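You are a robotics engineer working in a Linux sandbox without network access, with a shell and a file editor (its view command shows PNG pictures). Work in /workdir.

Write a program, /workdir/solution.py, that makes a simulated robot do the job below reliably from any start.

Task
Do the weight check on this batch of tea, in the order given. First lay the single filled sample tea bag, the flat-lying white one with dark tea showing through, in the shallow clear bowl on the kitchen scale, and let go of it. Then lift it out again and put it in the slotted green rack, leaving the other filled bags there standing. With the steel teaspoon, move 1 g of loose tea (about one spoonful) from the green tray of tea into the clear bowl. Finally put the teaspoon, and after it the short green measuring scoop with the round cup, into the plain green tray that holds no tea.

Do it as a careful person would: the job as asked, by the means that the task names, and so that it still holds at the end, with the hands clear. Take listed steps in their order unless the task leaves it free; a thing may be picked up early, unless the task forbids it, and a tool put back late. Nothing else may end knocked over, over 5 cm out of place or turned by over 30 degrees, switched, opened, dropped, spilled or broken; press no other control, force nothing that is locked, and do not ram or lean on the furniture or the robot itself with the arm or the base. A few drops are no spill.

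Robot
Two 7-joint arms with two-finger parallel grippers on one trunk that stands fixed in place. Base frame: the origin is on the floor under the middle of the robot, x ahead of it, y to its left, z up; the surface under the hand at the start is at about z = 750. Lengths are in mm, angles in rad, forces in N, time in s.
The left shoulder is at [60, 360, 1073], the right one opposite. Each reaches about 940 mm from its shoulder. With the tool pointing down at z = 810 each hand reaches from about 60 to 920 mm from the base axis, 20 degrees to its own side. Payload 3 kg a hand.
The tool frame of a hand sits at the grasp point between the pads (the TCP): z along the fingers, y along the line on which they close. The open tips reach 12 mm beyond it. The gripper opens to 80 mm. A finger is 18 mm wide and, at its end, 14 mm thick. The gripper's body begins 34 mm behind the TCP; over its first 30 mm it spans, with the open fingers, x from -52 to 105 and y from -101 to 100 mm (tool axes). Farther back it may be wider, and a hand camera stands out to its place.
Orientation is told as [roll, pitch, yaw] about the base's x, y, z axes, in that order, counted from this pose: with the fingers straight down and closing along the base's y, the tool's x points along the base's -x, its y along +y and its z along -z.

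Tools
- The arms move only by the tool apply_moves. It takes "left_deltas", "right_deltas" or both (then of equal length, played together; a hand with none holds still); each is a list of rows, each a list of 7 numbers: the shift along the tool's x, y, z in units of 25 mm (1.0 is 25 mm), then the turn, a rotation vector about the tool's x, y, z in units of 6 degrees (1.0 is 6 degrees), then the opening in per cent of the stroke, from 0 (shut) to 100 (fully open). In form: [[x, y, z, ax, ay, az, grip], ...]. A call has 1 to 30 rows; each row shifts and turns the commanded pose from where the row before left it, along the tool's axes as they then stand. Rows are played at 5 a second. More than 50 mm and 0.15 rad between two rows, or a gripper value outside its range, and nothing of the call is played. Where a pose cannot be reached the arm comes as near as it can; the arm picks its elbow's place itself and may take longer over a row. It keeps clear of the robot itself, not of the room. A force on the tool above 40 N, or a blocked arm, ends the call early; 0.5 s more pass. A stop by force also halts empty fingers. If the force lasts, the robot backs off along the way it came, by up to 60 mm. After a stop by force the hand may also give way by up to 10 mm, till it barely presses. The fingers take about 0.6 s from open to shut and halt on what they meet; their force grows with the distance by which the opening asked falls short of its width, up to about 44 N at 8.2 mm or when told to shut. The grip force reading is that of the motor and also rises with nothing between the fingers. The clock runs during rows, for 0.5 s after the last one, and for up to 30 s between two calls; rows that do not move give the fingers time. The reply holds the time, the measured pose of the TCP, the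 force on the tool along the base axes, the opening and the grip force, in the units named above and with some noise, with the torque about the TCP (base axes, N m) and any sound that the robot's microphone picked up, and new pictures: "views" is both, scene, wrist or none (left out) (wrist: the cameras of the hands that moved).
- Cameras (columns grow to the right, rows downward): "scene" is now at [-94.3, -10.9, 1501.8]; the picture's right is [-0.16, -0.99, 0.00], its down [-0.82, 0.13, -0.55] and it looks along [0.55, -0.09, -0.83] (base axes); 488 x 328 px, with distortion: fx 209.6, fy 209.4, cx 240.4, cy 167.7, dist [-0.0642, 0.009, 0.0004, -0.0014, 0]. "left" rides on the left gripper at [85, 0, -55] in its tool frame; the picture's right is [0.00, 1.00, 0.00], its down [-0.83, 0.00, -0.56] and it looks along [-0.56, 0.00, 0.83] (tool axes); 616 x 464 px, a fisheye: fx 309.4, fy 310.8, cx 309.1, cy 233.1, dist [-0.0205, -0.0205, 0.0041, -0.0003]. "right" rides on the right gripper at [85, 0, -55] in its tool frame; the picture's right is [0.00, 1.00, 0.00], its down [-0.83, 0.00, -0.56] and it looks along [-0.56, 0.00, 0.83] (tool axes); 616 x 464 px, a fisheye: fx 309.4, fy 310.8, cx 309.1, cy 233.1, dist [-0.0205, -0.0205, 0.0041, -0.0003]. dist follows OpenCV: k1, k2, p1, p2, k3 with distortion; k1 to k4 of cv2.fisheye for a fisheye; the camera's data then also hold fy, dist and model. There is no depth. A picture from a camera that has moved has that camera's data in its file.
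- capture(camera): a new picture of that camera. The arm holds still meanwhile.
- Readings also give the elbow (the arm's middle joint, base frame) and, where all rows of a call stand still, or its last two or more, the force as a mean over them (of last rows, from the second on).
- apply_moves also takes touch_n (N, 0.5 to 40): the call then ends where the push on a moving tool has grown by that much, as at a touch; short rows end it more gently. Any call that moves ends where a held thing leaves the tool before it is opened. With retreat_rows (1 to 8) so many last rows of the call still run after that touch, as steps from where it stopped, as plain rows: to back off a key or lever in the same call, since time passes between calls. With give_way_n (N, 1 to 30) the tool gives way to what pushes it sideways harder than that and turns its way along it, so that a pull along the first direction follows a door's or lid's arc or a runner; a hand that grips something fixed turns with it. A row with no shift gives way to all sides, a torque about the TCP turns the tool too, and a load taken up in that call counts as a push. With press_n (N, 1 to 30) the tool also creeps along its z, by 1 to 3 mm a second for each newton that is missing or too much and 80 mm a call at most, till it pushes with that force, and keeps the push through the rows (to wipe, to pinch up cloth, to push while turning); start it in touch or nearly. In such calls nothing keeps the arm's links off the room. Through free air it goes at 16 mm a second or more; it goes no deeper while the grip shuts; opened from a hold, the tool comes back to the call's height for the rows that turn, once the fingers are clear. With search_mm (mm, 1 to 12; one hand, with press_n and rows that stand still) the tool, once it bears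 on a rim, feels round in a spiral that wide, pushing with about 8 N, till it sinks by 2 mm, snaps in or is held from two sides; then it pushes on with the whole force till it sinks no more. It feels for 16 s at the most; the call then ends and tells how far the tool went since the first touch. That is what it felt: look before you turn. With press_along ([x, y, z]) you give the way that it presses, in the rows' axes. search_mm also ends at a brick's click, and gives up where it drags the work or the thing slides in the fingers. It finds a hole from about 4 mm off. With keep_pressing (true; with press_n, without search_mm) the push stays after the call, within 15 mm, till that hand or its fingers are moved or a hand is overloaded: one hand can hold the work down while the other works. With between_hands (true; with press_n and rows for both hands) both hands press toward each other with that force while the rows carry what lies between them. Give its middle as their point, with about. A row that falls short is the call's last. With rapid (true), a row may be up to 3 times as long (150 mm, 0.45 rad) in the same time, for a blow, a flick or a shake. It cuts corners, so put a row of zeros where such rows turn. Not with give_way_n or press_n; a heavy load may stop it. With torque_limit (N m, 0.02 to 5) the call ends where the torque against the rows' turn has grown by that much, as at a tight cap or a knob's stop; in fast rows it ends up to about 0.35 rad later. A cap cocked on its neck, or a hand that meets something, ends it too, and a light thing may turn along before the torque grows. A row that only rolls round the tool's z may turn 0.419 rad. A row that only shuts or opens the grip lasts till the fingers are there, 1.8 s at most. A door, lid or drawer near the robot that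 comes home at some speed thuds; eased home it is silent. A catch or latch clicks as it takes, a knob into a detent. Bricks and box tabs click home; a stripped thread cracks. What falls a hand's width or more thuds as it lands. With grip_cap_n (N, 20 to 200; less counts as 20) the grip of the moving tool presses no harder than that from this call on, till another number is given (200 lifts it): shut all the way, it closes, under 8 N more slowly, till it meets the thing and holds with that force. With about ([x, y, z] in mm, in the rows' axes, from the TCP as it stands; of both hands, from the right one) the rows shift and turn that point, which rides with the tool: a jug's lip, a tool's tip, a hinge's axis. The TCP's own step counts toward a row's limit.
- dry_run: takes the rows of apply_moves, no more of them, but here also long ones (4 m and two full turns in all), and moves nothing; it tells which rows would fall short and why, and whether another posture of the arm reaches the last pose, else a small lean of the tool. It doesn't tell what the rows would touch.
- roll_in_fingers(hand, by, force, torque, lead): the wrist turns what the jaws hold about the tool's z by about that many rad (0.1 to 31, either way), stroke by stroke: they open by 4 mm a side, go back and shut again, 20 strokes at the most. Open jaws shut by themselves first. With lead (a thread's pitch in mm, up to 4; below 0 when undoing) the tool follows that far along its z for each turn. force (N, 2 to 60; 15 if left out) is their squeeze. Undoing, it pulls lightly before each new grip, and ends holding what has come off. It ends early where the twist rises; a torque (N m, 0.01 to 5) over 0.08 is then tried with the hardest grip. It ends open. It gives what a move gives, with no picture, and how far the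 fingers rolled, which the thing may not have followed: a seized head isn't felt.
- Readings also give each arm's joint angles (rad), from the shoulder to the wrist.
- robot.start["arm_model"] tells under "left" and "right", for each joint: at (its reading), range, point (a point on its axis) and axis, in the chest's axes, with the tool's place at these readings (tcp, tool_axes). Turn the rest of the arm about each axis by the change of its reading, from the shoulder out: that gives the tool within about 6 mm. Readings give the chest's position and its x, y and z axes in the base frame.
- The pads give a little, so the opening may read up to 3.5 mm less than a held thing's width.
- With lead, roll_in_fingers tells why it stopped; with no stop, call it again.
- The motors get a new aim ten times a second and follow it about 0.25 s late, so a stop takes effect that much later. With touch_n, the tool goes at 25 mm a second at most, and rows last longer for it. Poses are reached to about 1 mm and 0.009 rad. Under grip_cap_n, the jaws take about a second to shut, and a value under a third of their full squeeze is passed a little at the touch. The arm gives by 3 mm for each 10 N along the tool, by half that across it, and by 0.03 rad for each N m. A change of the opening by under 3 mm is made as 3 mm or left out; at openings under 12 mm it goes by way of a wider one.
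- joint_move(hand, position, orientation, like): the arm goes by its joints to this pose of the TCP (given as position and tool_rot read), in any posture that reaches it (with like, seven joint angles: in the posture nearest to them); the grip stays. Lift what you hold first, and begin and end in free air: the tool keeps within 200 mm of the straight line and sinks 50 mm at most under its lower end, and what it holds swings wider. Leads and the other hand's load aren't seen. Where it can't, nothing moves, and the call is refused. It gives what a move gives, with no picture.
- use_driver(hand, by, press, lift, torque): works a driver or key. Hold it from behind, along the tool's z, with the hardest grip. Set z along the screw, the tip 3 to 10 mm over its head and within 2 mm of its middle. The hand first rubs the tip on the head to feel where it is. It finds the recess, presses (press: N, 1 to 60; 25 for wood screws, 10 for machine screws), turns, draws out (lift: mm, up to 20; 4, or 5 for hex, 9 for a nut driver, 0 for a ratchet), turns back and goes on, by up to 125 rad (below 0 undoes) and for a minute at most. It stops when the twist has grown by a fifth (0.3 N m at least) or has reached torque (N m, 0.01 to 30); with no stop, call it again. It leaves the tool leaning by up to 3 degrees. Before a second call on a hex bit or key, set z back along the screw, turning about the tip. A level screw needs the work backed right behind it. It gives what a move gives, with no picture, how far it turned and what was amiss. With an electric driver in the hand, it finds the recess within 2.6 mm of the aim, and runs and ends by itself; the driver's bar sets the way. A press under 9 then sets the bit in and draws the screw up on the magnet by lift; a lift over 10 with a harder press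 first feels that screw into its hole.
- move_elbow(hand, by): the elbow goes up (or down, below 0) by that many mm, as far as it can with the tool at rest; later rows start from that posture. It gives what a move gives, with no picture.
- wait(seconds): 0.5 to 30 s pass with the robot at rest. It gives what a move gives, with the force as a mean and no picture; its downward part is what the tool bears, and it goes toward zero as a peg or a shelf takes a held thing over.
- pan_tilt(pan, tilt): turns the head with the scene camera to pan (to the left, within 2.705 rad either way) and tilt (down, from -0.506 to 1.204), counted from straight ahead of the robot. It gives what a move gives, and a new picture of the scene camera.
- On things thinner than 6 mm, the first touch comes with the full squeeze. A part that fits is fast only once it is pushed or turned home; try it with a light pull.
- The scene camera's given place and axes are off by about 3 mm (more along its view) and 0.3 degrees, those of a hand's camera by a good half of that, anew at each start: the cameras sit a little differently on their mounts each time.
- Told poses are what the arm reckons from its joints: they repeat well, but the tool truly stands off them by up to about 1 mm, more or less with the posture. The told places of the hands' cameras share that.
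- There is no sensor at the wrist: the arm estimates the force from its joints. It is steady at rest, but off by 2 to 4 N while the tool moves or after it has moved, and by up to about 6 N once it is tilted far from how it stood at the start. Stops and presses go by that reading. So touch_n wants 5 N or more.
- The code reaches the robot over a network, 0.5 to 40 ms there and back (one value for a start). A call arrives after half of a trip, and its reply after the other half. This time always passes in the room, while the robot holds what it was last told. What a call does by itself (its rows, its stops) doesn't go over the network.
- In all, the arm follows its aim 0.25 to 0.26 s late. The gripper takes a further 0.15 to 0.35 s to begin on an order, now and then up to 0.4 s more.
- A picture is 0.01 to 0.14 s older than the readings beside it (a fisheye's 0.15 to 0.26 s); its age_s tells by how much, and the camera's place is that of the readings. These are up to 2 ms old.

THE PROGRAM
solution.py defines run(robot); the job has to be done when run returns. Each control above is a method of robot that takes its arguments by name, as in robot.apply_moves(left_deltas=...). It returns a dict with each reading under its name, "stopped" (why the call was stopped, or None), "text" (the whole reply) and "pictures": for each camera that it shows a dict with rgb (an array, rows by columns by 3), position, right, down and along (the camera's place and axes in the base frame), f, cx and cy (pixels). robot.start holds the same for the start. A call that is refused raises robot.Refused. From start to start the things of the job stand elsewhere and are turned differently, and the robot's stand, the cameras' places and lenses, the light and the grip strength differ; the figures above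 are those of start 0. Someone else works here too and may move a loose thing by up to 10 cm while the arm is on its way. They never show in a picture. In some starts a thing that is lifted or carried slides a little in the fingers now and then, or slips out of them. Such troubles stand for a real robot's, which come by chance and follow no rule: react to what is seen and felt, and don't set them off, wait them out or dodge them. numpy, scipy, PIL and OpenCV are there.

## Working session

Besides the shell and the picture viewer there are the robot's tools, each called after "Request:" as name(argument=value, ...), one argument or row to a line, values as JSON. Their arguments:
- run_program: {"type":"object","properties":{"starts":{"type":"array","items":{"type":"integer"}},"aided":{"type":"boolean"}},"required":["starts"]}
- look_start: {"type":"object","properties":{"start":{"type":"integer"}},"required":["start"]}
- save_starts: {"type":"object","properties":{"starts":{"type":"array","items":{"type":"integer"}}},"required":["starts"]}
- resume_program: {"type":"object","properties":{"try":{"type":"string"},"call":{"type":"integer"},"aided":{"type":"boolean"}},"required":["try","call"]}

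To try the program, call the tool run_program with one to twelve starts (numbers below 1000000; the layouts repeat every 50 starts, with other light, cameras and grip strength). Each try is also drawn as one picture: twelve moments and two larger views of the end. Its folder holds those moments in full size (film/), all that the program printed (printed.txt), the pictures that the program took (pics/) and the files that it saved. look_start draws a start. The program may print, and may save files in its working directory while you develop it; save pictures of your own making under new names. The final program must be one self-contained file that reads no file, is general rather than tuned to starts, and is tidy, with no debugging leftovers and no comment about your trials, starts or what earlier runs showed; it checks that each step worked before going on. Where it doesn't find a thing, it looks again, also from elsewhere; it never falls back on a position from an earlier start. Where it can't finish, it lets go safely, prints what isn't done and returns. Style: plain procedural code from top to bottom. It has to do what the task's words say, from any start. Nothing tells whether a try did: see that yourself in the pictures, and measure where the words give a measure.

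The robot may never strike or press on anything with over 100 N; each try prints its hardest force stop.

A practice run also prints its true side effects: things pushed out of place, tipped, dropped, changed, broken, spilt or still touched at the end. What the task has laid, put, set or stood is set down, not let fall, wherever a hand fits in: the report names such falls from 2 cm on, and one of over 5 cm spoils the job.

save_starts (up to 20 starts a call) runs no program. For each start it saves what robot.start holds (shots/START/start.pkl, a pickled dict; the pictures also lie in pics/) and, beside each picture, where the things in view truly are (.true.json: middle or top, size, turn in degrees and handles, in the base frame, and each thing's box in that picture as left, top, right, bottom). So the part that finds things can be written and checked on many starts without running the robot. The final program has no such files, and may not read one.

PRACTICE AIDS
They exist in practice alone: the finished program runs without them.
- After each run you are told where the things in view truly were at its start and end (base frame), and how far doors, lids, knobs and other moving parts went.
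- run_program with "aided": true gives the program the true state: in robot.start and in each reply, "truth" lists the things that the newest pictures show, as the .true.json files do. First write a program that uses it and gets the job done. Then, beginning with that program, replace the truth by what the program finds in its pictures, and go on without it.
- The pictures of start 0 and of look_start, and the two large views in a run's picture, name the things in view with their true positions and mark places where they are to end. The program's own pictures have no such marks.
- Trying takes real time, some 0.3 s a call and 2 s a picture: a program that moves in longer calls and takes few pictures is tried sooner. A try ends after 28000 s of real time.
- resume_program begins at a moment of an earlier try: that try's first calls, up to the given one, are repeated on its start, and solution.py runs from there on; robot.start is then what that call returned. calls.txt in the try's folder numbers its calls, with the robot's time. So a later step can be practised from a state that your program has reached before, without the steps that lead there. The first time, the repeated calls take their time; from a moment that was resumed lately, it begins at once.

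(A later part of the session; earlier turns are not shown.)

View /workdir/view/a.png

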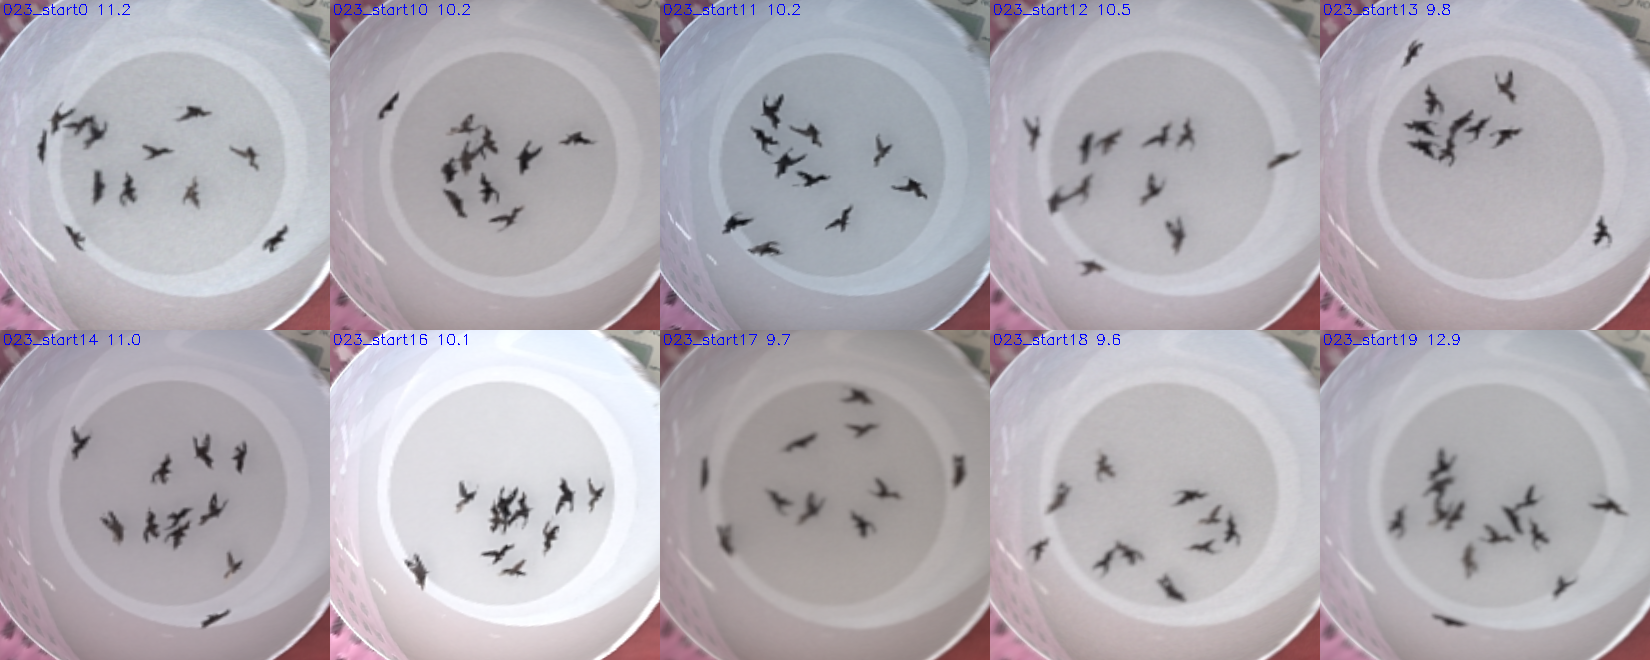

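```bash
cd /workdir; wc -l src/*.py; cat src/a_head.py src/b_vision.py
```

```text
  213 src/a_head.py
   89 src/b_vision.py
  103 src/c_motion.py
  125 src/d_find.py
  188 src/e_handle.py
  311 src/f_steps.py
 1029 total
"""Weight check of a batch of tea, done with the right arm and its hand camera.

Lengths are in mm and angles in degrees. The pose of a thing is [x, y, z of what it stands on, yaw].
The pose of a hand is [x, y, z of its TCP, yaw, lean, roll].
"""
import itertools
from types import SimpleNamespace

import cv2
import numpy as np
from scipy.optimize import minimize
from scipy.spatial.transform import Rotation

TABLE = 750.0
DOWN = np.diag([-1.0, 1.0, -1.0])
UP = np.array([0.0, 0.0, 1.0])


class Mishap(Exception):
    """An attempt at a step went wrong."""


# ---------------------------------------------------------------- geometry

def turn(yaw=0.0, pitch=0.0, roll=0.0):
    return Rotation.from_euler('ZYX', [yaw, pitch, roll], degrees=True).as_matrix()


def axes(yaw=0.0, lean=0.0, roll=0.0):
    """Axes of a hand that points down. A positive lean raises its camera."""
    return turn(yaw, lean, roll) @ DOWN


def wrap(angle, period=360.0):
    return (angle + period / 2) % period - period / 2


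def ramp(value, low, high):
    return np.clip((value - low) / (high - low), 0.0, 1.0)


def placed(pose, points):
    """Points given in a thing's own axes, in the base frame."""
    return np.asarray(points, float) @ turn(pose[3]).T + pose[:3]


def lattice(xs, ys, zs):
    return np.stack(np.meshgrid(xs, ys, zs, indexing='ij'), axis=-1).reshape(-1, 3).astype(float)


def oblong(length, width, z):
    return np.array([[length, -width, 2 * z], [length, width, 2 * z], [-length, width, 2 * z],
                     [-length, -width, 2 * z], [length, -width, 2 * z]]) / 2


def arc(radius, z, first=0.0, last=360.0):
    angles = np.radians(np.linspace(first, last, 37))
    return np.column_stack([radius * np.cos(angles), radius * np.sin(angles), np.full(37, z)])


def mirrored(half):
    """Closed outline from its left half, which is listed from the front end to the back end."""
    half = np.array(half, float)
    return np.vstack([half, half[::-1] * [1, -1, 1], half[:1]])


def trace(outline, spacing):
    """Evenly spaced points on a counter-clockwise outline, and its outward normals there."""
    along = np.concatenate([[0], np.cumsum(np.linalg.norm(np.diff(outline, axis=0), axis=1))])
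    marks = np.linspace(0, along[-1], int(along[-1] / spacing) + 1)
    ends = np.column_stack([np.interp(marks, along, outline[:, k]) for k in range(3)])
    normals = np.cross(np.diff(ends, axis=0), UP)
    return (ends[1:] + ends[:-1]) / 2, normals / np.linalg.norm(normals, axis=1, keepdims=True)


def edge(colour, outline, spacing, inside, outside, weight=1.0):
    """Part of a shape: the colour is there just inside the outline, and is not there just outside it."""
    points, normals = trace(outline, spacing)
    inner = np.vstack([points - depth * normals for depth in inside])
    outer = np.vstack([points + depth * normals for depth in outside])
    weights = np.concatenate([np.full(len(inner), 0.5 / len(inner)), np.full(len(outer), -0.5 / len(outer))])
    return colour, np.vstack([inner, outer]), weight * weights


def fill(colour, points, weight):
    """Part of a shape: the colour is there at all these points."""
    return colour, points, np.full(len(points), weight / len(points))


# ---------------------------------------------------------------- what the things look like

SPOON_OUTLINE = mirrored([[69.5, 1.2, 7.5], [68.7, 4.9, 7.3], [65, 8.7, 7], [58.6, 12, 6.8], [51, 14.2, 6.8],
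                          [44, 14.6, 7.2], [36.6, 13.4, 8], [30.6, 10.9, 9], [26.4, 7.2, 10.3], [23.6, 3, 11.3],
                          [18, 2.3, 12], [9, 2, 11], [-15, 3, 7], [-45, 4, 2.5], [-66, 4.2, 2], [-70, 2.5, 3]])
SCOOP_OUTLINE = np.vstack([[[49, -4.5, 25], [49, 4.5, 25]], arc(25.2, 25, 17, 343), [[49, -4.5, 25]]])
RACK_FRONT = np.array([[40, 151, 41], [-75, 151, 43], [-85, 125, 45], [-85, -125, 45], [-75, -151, 43], [40, -151, 41]])
TRAY = [edge('greenish', oblong(289, 155, 60), 6, (2, 6), (2, 5), 0.5),
        fill('green', trace(oblong(262, 128, 57), 8)[0], 0.25)]
STAIN = lattice([15, 25, 35], [-20, -10, 0, 10, 20], [12])
TRAY_INSIDE = lattice(np.arange(-100, 101, 10), np.arange(-36, 37, 12), [30])

# For each kind of thing: its parts, and the angle after which it looks the same again.
SHAPES = {
    'tea tray': (TRAY + [fill('dark', TRAY_INSIDE, 0.25)], 180),
    'plain tray': (TRAY + [fill('greenish', TRAY_INSIDE, 0.25)], 180),
    'rack': ([edge('pale', RACK_FRONT, 4, (2, 6, 10), (2, 6, 10))], 360),
    'basket': ([edge('pink', oblong(312, 136, 73), 6, (2, 5), (2, 6))], 180),
    'bowl': ([edge('white', arc(79.5, 70), 4, (2, 6, 12), (2, 6), 0.8),
              fill('white', lattice(np.arange(-45, 46, 15), np.arange(-45, 46, 15), [45]), 0.2)], 1),
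    'bag': ([edge('grey', oblong(100, 72, 6), 4, (3, 8, 16), (3, 8), 0.95),
             fill('dim', STAIN, 0.05), fill('dim', STAIN * [-1, 1, 1], -0.05)], 360),
    'bag in bowl': ([edge('dim', oblong(42, 64, 14) + [25, 0, 0], 4, (4, 9, 15), (5, 10))], 360),
    'spoon': ([edge('steel', SPOON_OUTLINE, 2, (1.2, 2.2), (1.5, 4, 7), 0.85),
               fill('steel', lattice(np.arange(34, 61, 4), [-6, -2, 2, 6], [8]), 0.15)], 360),
    'scoop': ([edge('greenish', SCOOP_OUTLINE, 2, (1.5, 4), (1.5, 4, 8), 0.8),
               fill('greenish', lattice(np.arange(28, 47, 3), [-2, 2], [25]), 0.1),
               fill('green', arc(18, 22), 0.1)], 360),
    'fallen scoop': ([edge('greenish', arc(1, 22) * [26, 19, 1], 2, (3, 7, 11), (5, 10, 18, 28), 0.85),
                      fill('green', arc(8, 22), 0.15)], 180),
    'spoon in tray': ([edge('not green', SPOON_OUTLINE, 2, (1.2, 2.2), (1.5, 4, 7))], 360),
    'scoop in tray': ([edge('contour', arc(25.2, 25), 2, (0,), (-6, -4, 4))], 1),
}


# ---------------------------------------------------------------- how much room the things and the hand take

# Rounded boxes (middle x, half length, half width, corner radius, height). A box that is lower than the
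# one before it is a hollow in that one.
TRAY_BOXES = [(0, 145, 78, 8, 60), (0, 131, 64, 8, 42), (0, 125, 58, 8, 22)]
BOXES = {
    'tea tray': TRAY_BOXES[:2],
    'plain tray': TRAY_BOXES + [(0, 119, 52, 8, 3)],
    'rack': [(162, 247, 151, 10, 47), (-66, 18, 120, 0, 64), (157, 205, 117, 0, 26), (232, 177, 130, 0, 126)],
    'basket': [(0, 156, 68, 8, 73), (63, 93, 50, 0, 95)],
    'bowl': [(0, 112, 112, 112, 32), (0, 80, 80, 80, 70), (0, 70, 70, 70, 54), (0, 61, 61, 61, 43),
             (0, 52, 52, 52, 35)],
    'bag': [(0, 50, 36, 0, 17)],
    'spoon': [(-22, 48, 5, 0, 12), (47, 23, 15, 12, 13)],
    'scoop': [(36, 13, 7, 0, 24), (0, 26, 26, 26, 25)],
}
HAND = np.vstack([lattice([-23, 0, 23], np.linspace(-101, 101, 27), [-34]),
                  lattice([-31, 31], np.linspace(-101, 101, 27), [-50, -75, -100]),
                  lattice([-52, -40], [-18, -6, 6, 18], [-46, -84]),
                  lattice([75, 88, 100, 113], [-19, -6, 6, 19], [-52, -85])])
CAMERA = np.array([85.0, 0.0, -55.0])
SHOULDER = np.array([60.0, -360.0, 1073.0])


def ground(things, points, margin=0.0):
    """Height of the table, or of what stands on it, under these points; things count as wider by the margin."""
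    top = np.full(points.shape[:-1], TABLE)
    for kind, pose in things.items():
        local = (points - pose[:3]) @ turn(pose[3])
        relief, before = np.full(top.shape, -np.inf), 0
        for middle, length, width, radius, height in BOXES[kind]:
            x, y = np.abs(local[..., 0] - middle) - length + radius, np.abs(local[..., 1]) - width + radius
            outside = np.hypot(np.maximum(x, 0), np.maximum(y, 0)) + np.minimum(np.maximum(x, y), 0) - radius
            relief[outside < (margin if height > before else -margin)] = height
            before = height
        top = np.maximum(top, pose[2] + relief)
    return top


def without(things, *kinds):
    return {kind: pose for kind, pose in things.items() if kind not in kinds}


def carried(hand, points):
    """Points given in the tool's axes, in the base frame."""
    return np.asarray(points, float) @ axes(*hand[3:]).T + hand[:3]


def finger_points(opening):
    tips = lattice([-9, 0, 9], opening / 2 + np.array([0, 7, 14]), [12, -10])
    knuckles = lattice([-10, 10], [opening / 2 + 26], [-22])
    one = np.vstack([tips, knuckles])
    return np.vstack([one, one * [1, -1, 1]])


def headroom(things, points, margin):
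    """How far these points may sink before one of them meets something."""
    return np.min(points[..., 2] - ground(things, points, margin))


def slack(things, hand, opening):
    """How far the hand may sink from this pose."""
    return min(headroom(things, carried(hand, HAND), 5) - 3, headroom(things, carried(hand, finger_points(opening)), 2) + 1)


def fits(things, hand, opening):
    return within_reach(hand) and slack(things, hand, opening) >= 0


def easy_yaw(hand):
    """The hand's yaw at which the wrist stands in the middle of its range."""
    return 45 + np.degrees(np.arctan2(hand[1] - SHOULDER[1], hand[0] - SHOULDER[0]))


def unwound(hand):
    """The same pose, with its yaw counted the way the wrist can get there."""
    hand = np.array(hand, float)
    hand[3] = easy_yaw(hand) + wrap(hand[3] - easy_yaw(hand))
    return hand


def stretch(hand):
    """Distance from the shoulder to the wrist; the arm is straight at about 720."""
    wrist = (carried(hand, [0, 0, -207]) - SHOULDER) @ axes(*hand[3:])
    return np.hypot(np.hypot(wrist[0], wrist[1]) - 88, wrist[2])


def within_reach(hand):
    return stretch(hand) < 712


# ---------------------------------------------------------------- seeing

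def project(picture, points):
    """Columns and rows at which a hand's fisheye camera shows these points."""
    seen = (points - picture['position']) @ np.array([picture['right'], picture['down'], picture['along']]).T
    radius = np.hypot(seen[..., 0], seen[..., 1]) + 1e-9
    angle = np.minimum(np.arctan2(radius, seen[..., 2]), 1.5)
    scale = angle * np.polyval([*picture['dist'][3::-1], 1.0], angle ** 2) / radius
    return picture['f'] * scale * seen[..., 0] + picture['cx'], picture['fy'] * scale * seen[..., 1] + picture['cy']


def sample(picture, image, points):
    """Values of an image from this picture at points of the base frame."""
    columns, rows = (np.atleast_2d(values).astype(np.float32) for values in project(picture, points))
    values = cv2.remap(image, columns, rows, cv2.INTER_LINEAR)
    return values if points.ndim == 3 else values[0]


def colour_maps(picture, opening):
    """For each colour a map that is +1 where it shows, -1 where it doesn't, and 0 where the hand hides the view."""
    rgb = cv2.GaussianBlur(picture['rgb'].astype(np.float32), (0, 0), 0.6) + 4
    red, blue = np.log(rgb[..., 0] / rgb[..., 1]), np.log(rgb[..., 2] / rgb[..., 1])
    light = rgb.max(axis=2)
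    neutral = ramp(np.abs(red), 0.25, 0.1) * ramp(np.abs(blue), 0.3, 0.15)
    shade = cv2.GaussianBlur(np.log(rgb + 20), (0, 0), 0.8)
    slope = np.linalg.norm(np.gradient(shade, axis=(0, 1)), axis=(0, 3))
    maps = {
        'contour': ramp(slope, 0.02, 0.08),
        'red': ramp(red, 0.15, 0.35) * ramp(blue, 0.2, 0.1) * ramp(blue, -0.4, -0.25),
        'pink': ramp(red, 0.12, 0.3) * ramp(blue, 0.06, 0.16),
        'green': ramp(red, -0.03, -0.17) * ramp(blue, -0.45, -0.65) * ramp(light, 45, 70),
        'greenish': ramp(red, 0.0, -0.1) * ramp(light, 55, 85),
        'pale': ramp(red, 0.05, -0.08) * ramp(blue, -0.12, -0.25) * ramp(blue, -0.8, -0.6),
        'white': neutral * ramp(light, 95, 135),
        'grey': neutral * ramp(light, 65, 95),
        'steel': ramp(red, 0.42, 0.2) * (0.6 + 0.4 * ramp(light, 70, 110)) * ramp(red, -0.3, -0.15),
        'not green': ramp(red, -0.3, -0.1) * ramp(red, 0.42, 0.2),
        'dark': ramp(light, 105, 70),
        'dim': ramp(np.abs(red), 0.3, 0.15) * 3 * np.log(230 / np.clip(light, 90, 230)),
    }
    rows, columns = np.indices(light.shape)
    across, down = (columns - picture['cx']) / picture['f'], (rows - picture['cy']) / picture['fy']
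    fingers = (down > 0.24) & (np.abs(across) > np.arctan(opening / 220) - 0.04)
    free = (np.hypot(across, down) < 1.05) & (down < 0.5) & ~fingers
    return {name: ((2 * image - 1) * free).astype(np.float32) for name, image in maps.items()}


def likeness(picture, kind, pose):
    """How well the picture shows this kind of thing at this pose: 1 at the best, 0 for a blank."""
    return sum(weights @ sample(picture, picture['maps'][colour], placed(pose, points))
               for colour, points, weights in SHAPES[kind][0])


def sharpen(picture, kind, pose):
    """The best pose close to a rough one, and its likeness."""
    def shifted(step):
        return pose + [step[0], step[1], 0, step[2] * (SHAPES[kind][1] > 1)]
    best = minimize(lambda step: -likeness(picture, kind, shifted(step)), np.zeros(3), method='Nelder-Mead',
                    options={'initial_simplex': np.vstack([np.zeros(3), np.diag([2.5, 2.5, 2.0])]) - 0.5,
                             'xatol': 0.1, 'fatol': 1e-4})
    return shifted(best.x), -best.fun


def search(picture, kind, middle, reach, supports):
    """Best pose within reach of the middle for a thing on the table or in one of the supports, and its likeness."""
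    cell = 2.5
    parts, period = SHAPES[kind]
    border = int(max(np.linalg.norm(points[:, :2], axis=1).max() for _, points, _ in parts) / cell) + 2
    steps = cell * np.arange(-int(reach / cell) - border, int(reach / cell) + border + 1)
    floor = lattice(middle[0] + steps, middle[1] + steps, [0]).reshape(len(steps), len(steps), 3)
    floor[..., 2] = ground(supports, floor)
    plans = [cv2.GaussianBlur(sample(picture, picture['maps'][colour], floor + UP * points[:, 2].mean()), (0, 0), 0.6)
             for colour, points, _ in parts]
    floor = floor[border:-border, border:-border]
    found = []
    for yaw in range(0, period, 4):
        total = 0
        for plan, (_, points, weights) in zip(plans, parts):
            kernel = np.zeros((2 * border + 1, 2 * border + 1), np.float32)
            cells = np.rint(points @ turn(yaw).T / cell).astype(int) + border
            np.add.at(kernel, (cells[:, 0], cells[:, 1]), weights)
            total = total + cv2.filter2D(plan, -1, kernel)[border:-border, border:-border]
        total = np.where(floor[..., 2] < TABLE + 50, total, -1)
        at = np.unravel_index(np.argmax(total), total.shape)
        found.append((total[at], np.array([*floor[at], wrap(yaw, period) if period > 1 else 0])))
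    found.sort(key=lambda entry: -entry[0])
    return max((sharpen(picture, kind, pose) for _, pose in found[:4]), key=lambda entry: entry[1])
```

```bash
cd /workdir; cat src/c_motion.py src/d_find.py
```

```text
# ---------------------------------------------------------------- moving

def hand_pose(job, side='right'):
    roll, lean, yaw = np.degrees(job.reply[side + '_tool_rot'])
    hand = np.array([*job.reply[side + '_position'], yaw, lean, roll])
    return unwound(hand) if side == 'right' else hand


def raised(hand, by):
    return hand + [0, 0, by, 0, 0, 0]


def rows_along(start, goals, opening, step, twist):
    rows = []
    for goal in goals:
        change = np.asarray(goal, float) - start
        count = int(max(np.linalg.norm(change[:3]) / step, np.linalg.norm(change[3:]) / twist)) + 1
        poses = np.linspace(start, goal, count + 1)
        for before, after in zip(poses, poses[1:]):
            frame = axes(*before[3:])
            spin = Rotation.from_matrix(frame.T @ axes(*after[3:])).as_rotvec(degrees=True)
            rows.append([*((after - before)[:3] @ frame / 25), *(spin / 6), opening / 0.8])
        start = poses[-1]
    return [[float(value) for value in row] for row in rows]


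def move(job, goals, opening=None, step=35, twist=7, rest=0, side='right', **options):
    """Move the hand through these poses and rest there for some rows. Returns why it stopped early, if it did."""
    if opening is not None:
        job.opening[side] = opening
    rows = rows_along(hand_pose(job, side), goals, job.opening[side], step, twist)
    rows += [[0.0] * 6 + [job.opening[side] / 0.8]] * rest
    for first in range(0, len(rows), 30):
        job.reply = job.robot.apply_moves(**{side + '_deltas': rows[first:first + 30]}, **options)
        if job.reply['stopped']:
            return job.reply['stopped']
    return None


def move_freely(job, goals, side='right', **options):
    """A move that should meet nothing and arrive."""
    stopped = move(job, goals, side=side, **options)
    if stopped:
        raise Mishap(stopped)
    if goals and np.abs(hand_pose(job, side) - goals[-1]).max() > 8:
        raise Mishap('the hand did not get there')


def drawn_in(hand):
    """The pose, shifted toward the shoulder if it is out of reach."""
    toward = (SHOULDER - hand[:3]) * [1, 1, 0]
    return hand if within_reach(hand) else hand + [*toward / np.linalg.norm(toward) * (stretch(hand) - 700), 0, 0, 0]


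def travel(job, goal, load=(), **options):
    """Go up, across and down to a pose, keeping the hand and the points of its load clear of everything."""
    start, goal = hand_pose(job), unwound(goal)
    body = np.vstack([HAND, finger_points(job.reply['right_opening']), *load])
    way = np.linspace(start, goal, 25)
    detour = [drawn_in(hand) for hand in way[4:-1:4] if not within_reach(hand)]
    lacks = [(hand[2], 22 - headroom(job.things, carried(hand, body), 12)) for hand in [*way, *detour]]
    if max(lack for _, lack in lacks) <= 0:
        return move_freely(job, [*detour, goal], **options)
    height = max(z + lack for z, lack in lacks)
    move_freely(job, [raised(hand, max(height - hand[2], 0)) for hand in (start, *detour, goal)] + [goal], **options)


def unwind(job):
    """Bring the arm back to its usual posture, high above the table, if its shoulder has wound up."""
    if abs(job.reply['right_joint angles'][2]) > 1.4:
        hand = hand_pose(job)
        move(job, [raised(hand, 1030 - hand[2])])
        job.reply = job.robot.joint_move(hand='right', position=[600, -200, 1030], orientation=[0, 0, 0],
                                         like=[0.2, 0.3, 0, 1.7, 0, 1.1, 0.2])


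def reachable(job, goal):
    rows = rows_along(hand_pose(job), [raised(goal, 80), goal], job.opening['right'], 150, 30)
    return 'fall short' not in job.robot.dry_run(right_deltas=rows)['text']


def cheapest(job, options):
    """Of (cost, hand pose, ...) options, the one with the least cost that the arm can take."""
    for option in sorted(options, key=lambda option: option[0])[:25]:
        if reachable(job, option[1]):
            return option
    return None


def shifted_camera(picture, shift):
    return {**picture, 'position': picture['position'] + shift @ [picture['right'], picture['down'], picture['along']]}


def look(job):
    """A picture from the right hand, once it has come to rest. The elbow is raised first if it has swung aside."""
    if abs(job.reply['right_joint angles'][2]) > 0.45:
        job.reply = job.robot.move_elbow(hand='right', by=200)
    move(job, [], rest=1)
    picture = job.robot.capture(camera='right')['pictures']['right']
    picture['maps'] = colour_maps(picture, job.reply['right_opening'])
    return shifted_camera(picture, job.camera_shift)


# ---------------------------------------------------------------- finding the things

CONTAINERS = ('tea tray', 'plain tray', 'rack', 'basket', 'bowl')
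LOOSE = ('bag', 'spoon', 'scoop')
LEAST_LIKENESS = {'tea tray': 0.55, 'plain tray': 0.6, 'rack': 0.7, 'basket': 0.33, 'bowl': 0.6,
                  'bag': 0.68, 'bag in bowl': 0.45, 'spoon': 0.6, 'spoon in tray': 0.47, 'scoop': 0.75,
                  'scoop in tray': 0.52, 'fallen scoop': 0.8}
# Where a thing looks different: the container, the shape to look for there, and how far from its middle.
LOOKS_INSIDE = {'bag': ('bowl', 'bag in bowl', 18), 'spoon': ('plain tray', 'spoon in tray', 90),
                'scoop': ('plain tray', 'scoop in tray', 110)}
VIEW_HEIGHT = {'tea tray': 320, 'plain tray': 320, 'rack': 280, 'basket': 340, 'bowl': 250,
               'bag': 200, 'spoon': 200, 'scoop': 190}
OVERVIEWS = np.array([[560, -380, 1030, 0, 20, 0], [690, -350, 1030, 0, 10, 0], [690, -30, 1030, 0, 8, 0],
                      [560, -50, 1030, 0, 20, 0], [500, 130, 1030, 0, 12, 0]], float)
OTHER_OVERVIEWS = np.array([[480, 60, 960, 0, 15, 0], [620, 60, 990, 0, 0, 0], [660, -160, 980, 0, 10, 0],
                            [480, -180, 960, 0, 15, 0], [640, -450, 990, 0, 10, 0], [480, -450, 960, 0, 15, 0]], float)


def inside(pose, place, things):
    x, y, _ = (pose[:3] - things[place][:3]) @ turn(things[place][3])
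    middle, length, width, _, _ = BOXES[place][2]
    return abs(x - middle) < length and abs(y) < width and pose[2] < TABLE + 46


def lies_in(job, kind, place):
    return inside(job.things[kind], place, job.things)


def spot(job, picture, kind, middle, reach):
    """Pose of a thing in a picture, and by how much its likeness is above the least that counts."""
    supports = without(job.things, *LOOSE) if kind in LOOSE else {}
    pose, score = search(picture, kind, middle, reach, supports)
    found = [(pose, score - LEAST_LIKENESS[kind])]
    if kind == 'scoop' and found[0][1] <= 0:
        pose, score = search(picture, 'fallen scoop', middle, reach, supports)
        if ground(supports, pose[:3], 8) == TABLE:
            found.append((pose, min(score - LEAST_LIKENESS['fallen scoop'], 0.01)))
    place, shape, spread = LOOKS_INSIDE.get(kind, (None, None, None))
    if place in supports and np.linalg.norm(supports[place][:2] - middle[:2]) < reach:
        pose, score = search(picture, shape, supports[place], spread, supports)
        if inside(pose, place, supports):
            found.append((pose, score - LEAST_LIKENESS[shape]))
    return max(found, key=lambda entry: entry[1])


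def survey(job, kinds):
    """Look over the table for these things, from a second round of places if any of them doesn't show."""
    for overviews in (OVERVIEWS, OTHER_OVERVIEWS):
        pictures = []
        for hand in overviews:
            travel(job, hand)
            pictures.append(look(job))
        missing = []
        for kind in kinds:
            pose, surplus = max((spot(job, picture, kind, picture['position'] + [40, 0, 0], 260) for picture in pictures),
                                key=lambda entry: entry[1])
            if surplus > 0:
                job.things[kind] = pose
            else:
                missing.append(kind)
        kinds = missing
        if not kinds:
            return
    raise Mishap('the ' + ' and the '.join(kinds) + ' cannot be found')


def hand_with_camera_at(place, yaw, lean):
    return np.array([*(place - axes(yaw, lean) @ CAMERA), yaw, lean, 0])


def viewpoint(pose, height):
    """A pose within reach from which the camera sees a thing from as straight above as it can."""
    for lean in range(15, -30, -5):
        hand = hand_with_camera_at(pose[:3] + [-height * np.tan(np.radians(22 - lean)), 0, height], 0, lean)
        if within_reach(hand):
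            break
    return hand


def locate(job, kind):
    """Measure a thing from close above. If it isn't where it was, search the table for it."""
    for _ in range(4):
        if kind not in job.things:
            survey(job, [kind])
        before = job.things[kind]
        travel(job, viewpoint(before, VIEW_HEIGHT[kind]), opening=None if job.held else 80)
        picture = look(job)
        pose, surplus = spot(job, picture, kind, before, 130)
        if surplus <= 0:
            del job.things[kind]
            continue
        job.things[kind] = pose
        if np.linalg.norm(pose[:2] - before[:2]) < 45:
            return picture
    raise Mishap(f'the {kind} cannot be made out')


def follow(job, picture, kind):
    """Check on a container in passing. Returns whether it has been moved."""
    before = job.things[kind]
    pose, score = search(picture, kind, before, 110, {})
    moved = score > max(likeness(picture, kind, before) + 0.25, 0.45) and np.linalg.norm(pose[:2] - before[:2]) > 10
    if moved:
        job.things[kind] = pose
    return moved


def calibrate_camera(job):
    """Find how the camera sits on its mount: seen from two sides, the bowl has to show at one and the same place."""
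    bowl = job.things['bowl']
    pictures = []
    for yaw in (-90, 90):
        travel(job, hand_with_camera_at(bowl[:3] + UP * 235, yaw, 22))
        pictures.append(look(job))

    def misfit(guess):
        pose = bowl + [*guess[3:], 0, 0]
        return -sum(likeness(shifted_camera(picture, guess[:3]), 'bowl', pose) for picture in pictures) / 2

    best = minimize(misfit, np.zeros(5), method='Powell', bounds=[(-12, 12)] * 5, options={'xtol': 0.05, 'ftol': 1e-5})
    if -best.fun > LEAST_LIKENESS['bowl']:
        job.camera_shift = job.camera_shift + best.x[:3]
        job.things['bowl'] = bowl + [*best.x[3:], 0, 0]
```

```bash
cd /workdir; cat src/e_handle.py
```

```text
# ---------------------------------------------------------------- picking up and setting down

def grips(offsets, spins, leans, rolls, opening, cap, skew_cost=0.0):
    """Ways to hold a thing, the better ones first in each list. Offset and spin are the hand's, in the thing's axes."""
    return [SimpleNamespace(offset=np.array(offset, float), spin=spin, lean=lean, roll=roll, opening=opening, cap=cap,
                            cost=2 * offsets.index(offset) + 0.25 * abs(lean - leans[0]) + 0.8 * abs(roll)
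                            + skew_cost * abs(wrap(spin, 180)))
            for offset, spin, lean, roll in itertools.product(offsets, spins, leans, rolls)]


BAG_PINCHES = [(10, 0, 17), (0, 0, 17), (22, 0, 17), (30, 0, 17), (30, 8, 17), (30, -8, 17), (-12, 0, 17), (-24, 0, 17)]
BAG_GRIPS = grips(BAG_PINCHES, range(0, 360, 15), (0, -10, 10), (0,), 42, 20)
BAG_GRIPS_FOR_RACK = grips(BAG_PINCHES, (90, -90), (-10, 0, -15), (0,), 42, 20)
SPOON_GRIPS = {side: grips([(-15, 0, 16 + abs(side))], (180,), (20,), (6 * side,), 26, 200) for side in (-1, 0, 1)}
SPOON_GRIP = SPOON_GRIPS[0][0]
SPOON_NECK_GRIPS = [grip for roll, height in ((0, 14), (10, 17), (15, 18), (20, 19.5))
                    for grip in grips([(11, 0, height)], (0, 180), (0, -10, 10), {roll, -roll}, 20, 200)]
SCOOP_SPINS = [half + spin for half in (0, 180) for spin in range(-54, 55, 18)]
SCOOP_GRIPS = grips([(0, 0, 27)], SCOOP_SPINS, (0, -10, 10, -20, 20), (0, 5, -5, 10, -10, 15, -15), 68, 20, 0.05)

# The openings that show that a thing is held, and the points of it that would touch down first.
HELD_OPENING = {'bag': (0.7, 12), 'spoon': (1, 12), 'scoop': (10, 58)}
UNDERSIDE = {
    'bag': lattice([-5, 20], [-8, 8], [-3]),
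    'spoon': np.vstack([SPOON_OUTLINE - [0, 0, 2], [[35, 0, 3], [45, 0, 0], [55, 0, 0.5], [63, 0, 2]]]),
    'scoop': np.vstack([SCOOP_OUTLINE[::3] - [0, 0, 2], arc(14, 0)[::3]]),
}


def hand_for(pose, grip):
    return unwound([*placed(pose, grip.offset), pose[3] + grip.spin, grip.lean, grip.roll])


def in_tool(grip, points):
    return (np.asarray(points, float) - grip.offset) @ axes(grip.spin, grip.lean, grip.roll)


def awkwardness(things, hand):
    """Cost of a pose for being close to other things, and for the stretch of the arm and the twist of its wrist."""
    closeness = min(max(0, 18 - headroom(things, carried(hand, HAND), 14)), 30)
    twist = abs(hand[3] - easy_yaw(hand))
    return closeness / 2 + max(0, stretch(hand) - 695) / 2 + twist / 60 + max(0, twist - 140) / 3


def choose_grip(job, kind, choices):
    others = without(job.things, kind)
    hands = [(hand_for(job.things[kind], grip), grip) for grip in choices]
    best = cheapest(job, [(grip.cost + awkwardness(others, hand), hand, grip)
                          for hand, grip in hands if fits(others, hand, grip.opening)])
    return best and best[2]


def holding(job):
    return job.held is not None and HELD_OPENING[job.held][0] < job.reply['right_opening'] < HELD_OPENING[job.held][1]


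def check_hold(job):
    if not holding(job):
        raise Mishap(f'the {job.held} is not in the fingers')


def agree(pose, other):
    return np.linalg.norm(pose[:2] - other[:2]) < 12 and abs(wrap(pose[3] - other[3])) < 10


def approach(job, kind, choices):
    """Bring the open fingers over a thing and see that it is still there; follow it if it isn't. Returns the grip."""
    unmoved = False
    for _ in range(5):
        grip = choose_grip(job, kind, choices)
        if not grip:
            raise Mishap(f'there is no room to take the {kind}')
        before = job.things[kind]
        travel(job, raised(hand_for(before, grip), 55), opening=grip.opening)
        pose, surplus = spot(job, look(job), kind, before, 120)
        if surplus > -0.1 and agree(pose, before):
            job.things[kind] = before + [*(pose - before)[:3] / 2, wrap(pose[3] - before[3]) / 2]
            return grip
        if unmoved:
            return grip
        if surplus > 0:
            job.things[kind] = pose
        locate(job, kind)
        unmoved = agree(job.things[kind], before)
    raise Mishap(f'the {kind} does not stay in place')


def pick_up(job, kind, choices):
    grip = approach(job, kind, choices)
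    hand = hand_for(job.things[kind], grip)
    hand[3] = hand_pose(job)[3] + wrap(hand[3] - hand_pose(job)[3])
    move_freely(job, [raised(hand, 36)])
    deeper = 4 if kind == 'spoon' else 0
    touched = move(job, [raised(hand, 8)], step=5, touch_n=8) or move(job, [raised(hand, -deeper)], step=2, touch_n=6)
    if hand_pose(job)[2] > hand[2] + 6:
        raise Mishap(f'the fingers met something above the {kind}')
    if touched and kind != 'bag':
        move(job, [raised(hand_pose(job), 1.2)])
    move(job, [], opening=0, rest=1, grip_cap_n=grip.cap)
    move(job, [], rest=3)
    job.held, job.grip, job.source, job.origin = kind, grip, hand_pose(job), job.things.pop(kind)
    job.middle, job.load = in_tool(grip, [0, 0, 0]), in_tool(grip, UNDERSIDE[kind])
    check_hold(job)
    move_freely(job, [raised(hand_pose(job), 60)], step=12)
    check_hold(job)


def carry(job, goal, **options):
    """Travel with the held thing, leaving room for it to pivot in the fingers."""
    travel(job, goal, [job.load @ turn(0, pivot) for pivot in (-20, 0, 20)], **options)
    check_hold(job)


def carry_round(job, goal):
    """Carry by way of the bare strip in front of the containers, where a thing that slips does the least harm."""
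    lane = job.things['rack'][0] - 80
    if abs(goal[1] - hand_pose(job)[1]) > 80:
        for hand in (hand_pose(job), goal):
            carry(job, drawn_in(np.array([lane, hand[1], TABLE + 90, *hand[3:]])))
    carry(job, goal)


def pose_of_held(job, hand):
    """Where the held thing will lie if it is let go at this pose of the hand."""
    middle = carried(hand, job.middle)
    return np.array([*middle[:2], ground(without(job.things, *LOOSE), middle), wrap(hand[3] - job.grip.spin)])


def choose_drop(job, place, spots, spins, leans, rolls):
    """The pose that sets the held thing down most nearly flat at one of these spots of a container."""
    container, options = job.things[place], []
    for (rank, spot_in_place), spin, lean, roll in itertools.product(enumerate(spots), spins, leans, rolls):
        target = placed(container, [*spot_in_place, 0])
        hand = unwound([*target, container[3] + spin, lean, roll])
        hand[:2] += (target - carried(hand, job.middle))[:2]
        hand[2] += 1 - headroom(job.things, carried(hand, job.load), 2)
        fall = max(0, -slack(job.things, hand, release_opening(job)))
        hand[2] += fall
        if fall < 12 and within_reach(hand):
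            options.append((3 * carried(hand, job.middle)[2] + rank + abs(roll) / 3 + awkwardness(job.things, hand), hand))
    best = cheapest(job, options)
    if not best:
        raise Mishap(f'there is no room for the {job.held} in the {place}')
    return best[1]


def release_opening(job):
    return {'bag': 32, 'spoon': 18, 'scoop': 59}[job.held]


def set_down(job, hand):
    """Lower the held thing from above this pose, let go of it and draw back."""
    carry(job, raised(hand, 14))
    stopped = move(job, [hand], step=2.5, touch_n=6)
    if holding(job) and hand_pose(job)[2] > hand[2] + 11:
        raise Mishap(stopped)
    job.things[job.held] = pose_of_held(job, hand_pose(job))
    move(job, [], opening=release_opening(job), rest=3)
    job.held = None
    move_freely(job, [raised(hand_pose(job), 45)], step=12)


def put_in(job, place, spots, spins, leans, rolls=(0,)):
    """Set the held thing down in a container, and see that it lies there."""
    kind = job.held
    for _ in range(3):
        hand = choose_drop(job, place, spots, spins, leans, rolls)
        carry_round(job, raised(hand, 70))
        if not follow(job, look(job), place):
            break
    set_down(job, hand)
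    locate(job, kind)
    if not lies_in(job, kind, place):
        raise Mishap(f'the {kind} is not in the {place}')


def recover(job):
    """After a mishap: note where a lost thing will have fallen, and get the hand clear."""
    move(job, [], rest=2)
    if job.held and not holding(job):
        job.things[job.held] = pose_of_held(job, hand_pose(job))
        job.held = None
        move(job, [], opening=job.grip.opening, rest=3)
    if hand_pose(job)[2] < TABLE + 120:
        move(job, [raised(hand_pose(job), 40)], step=15)
    unwind(job)
```

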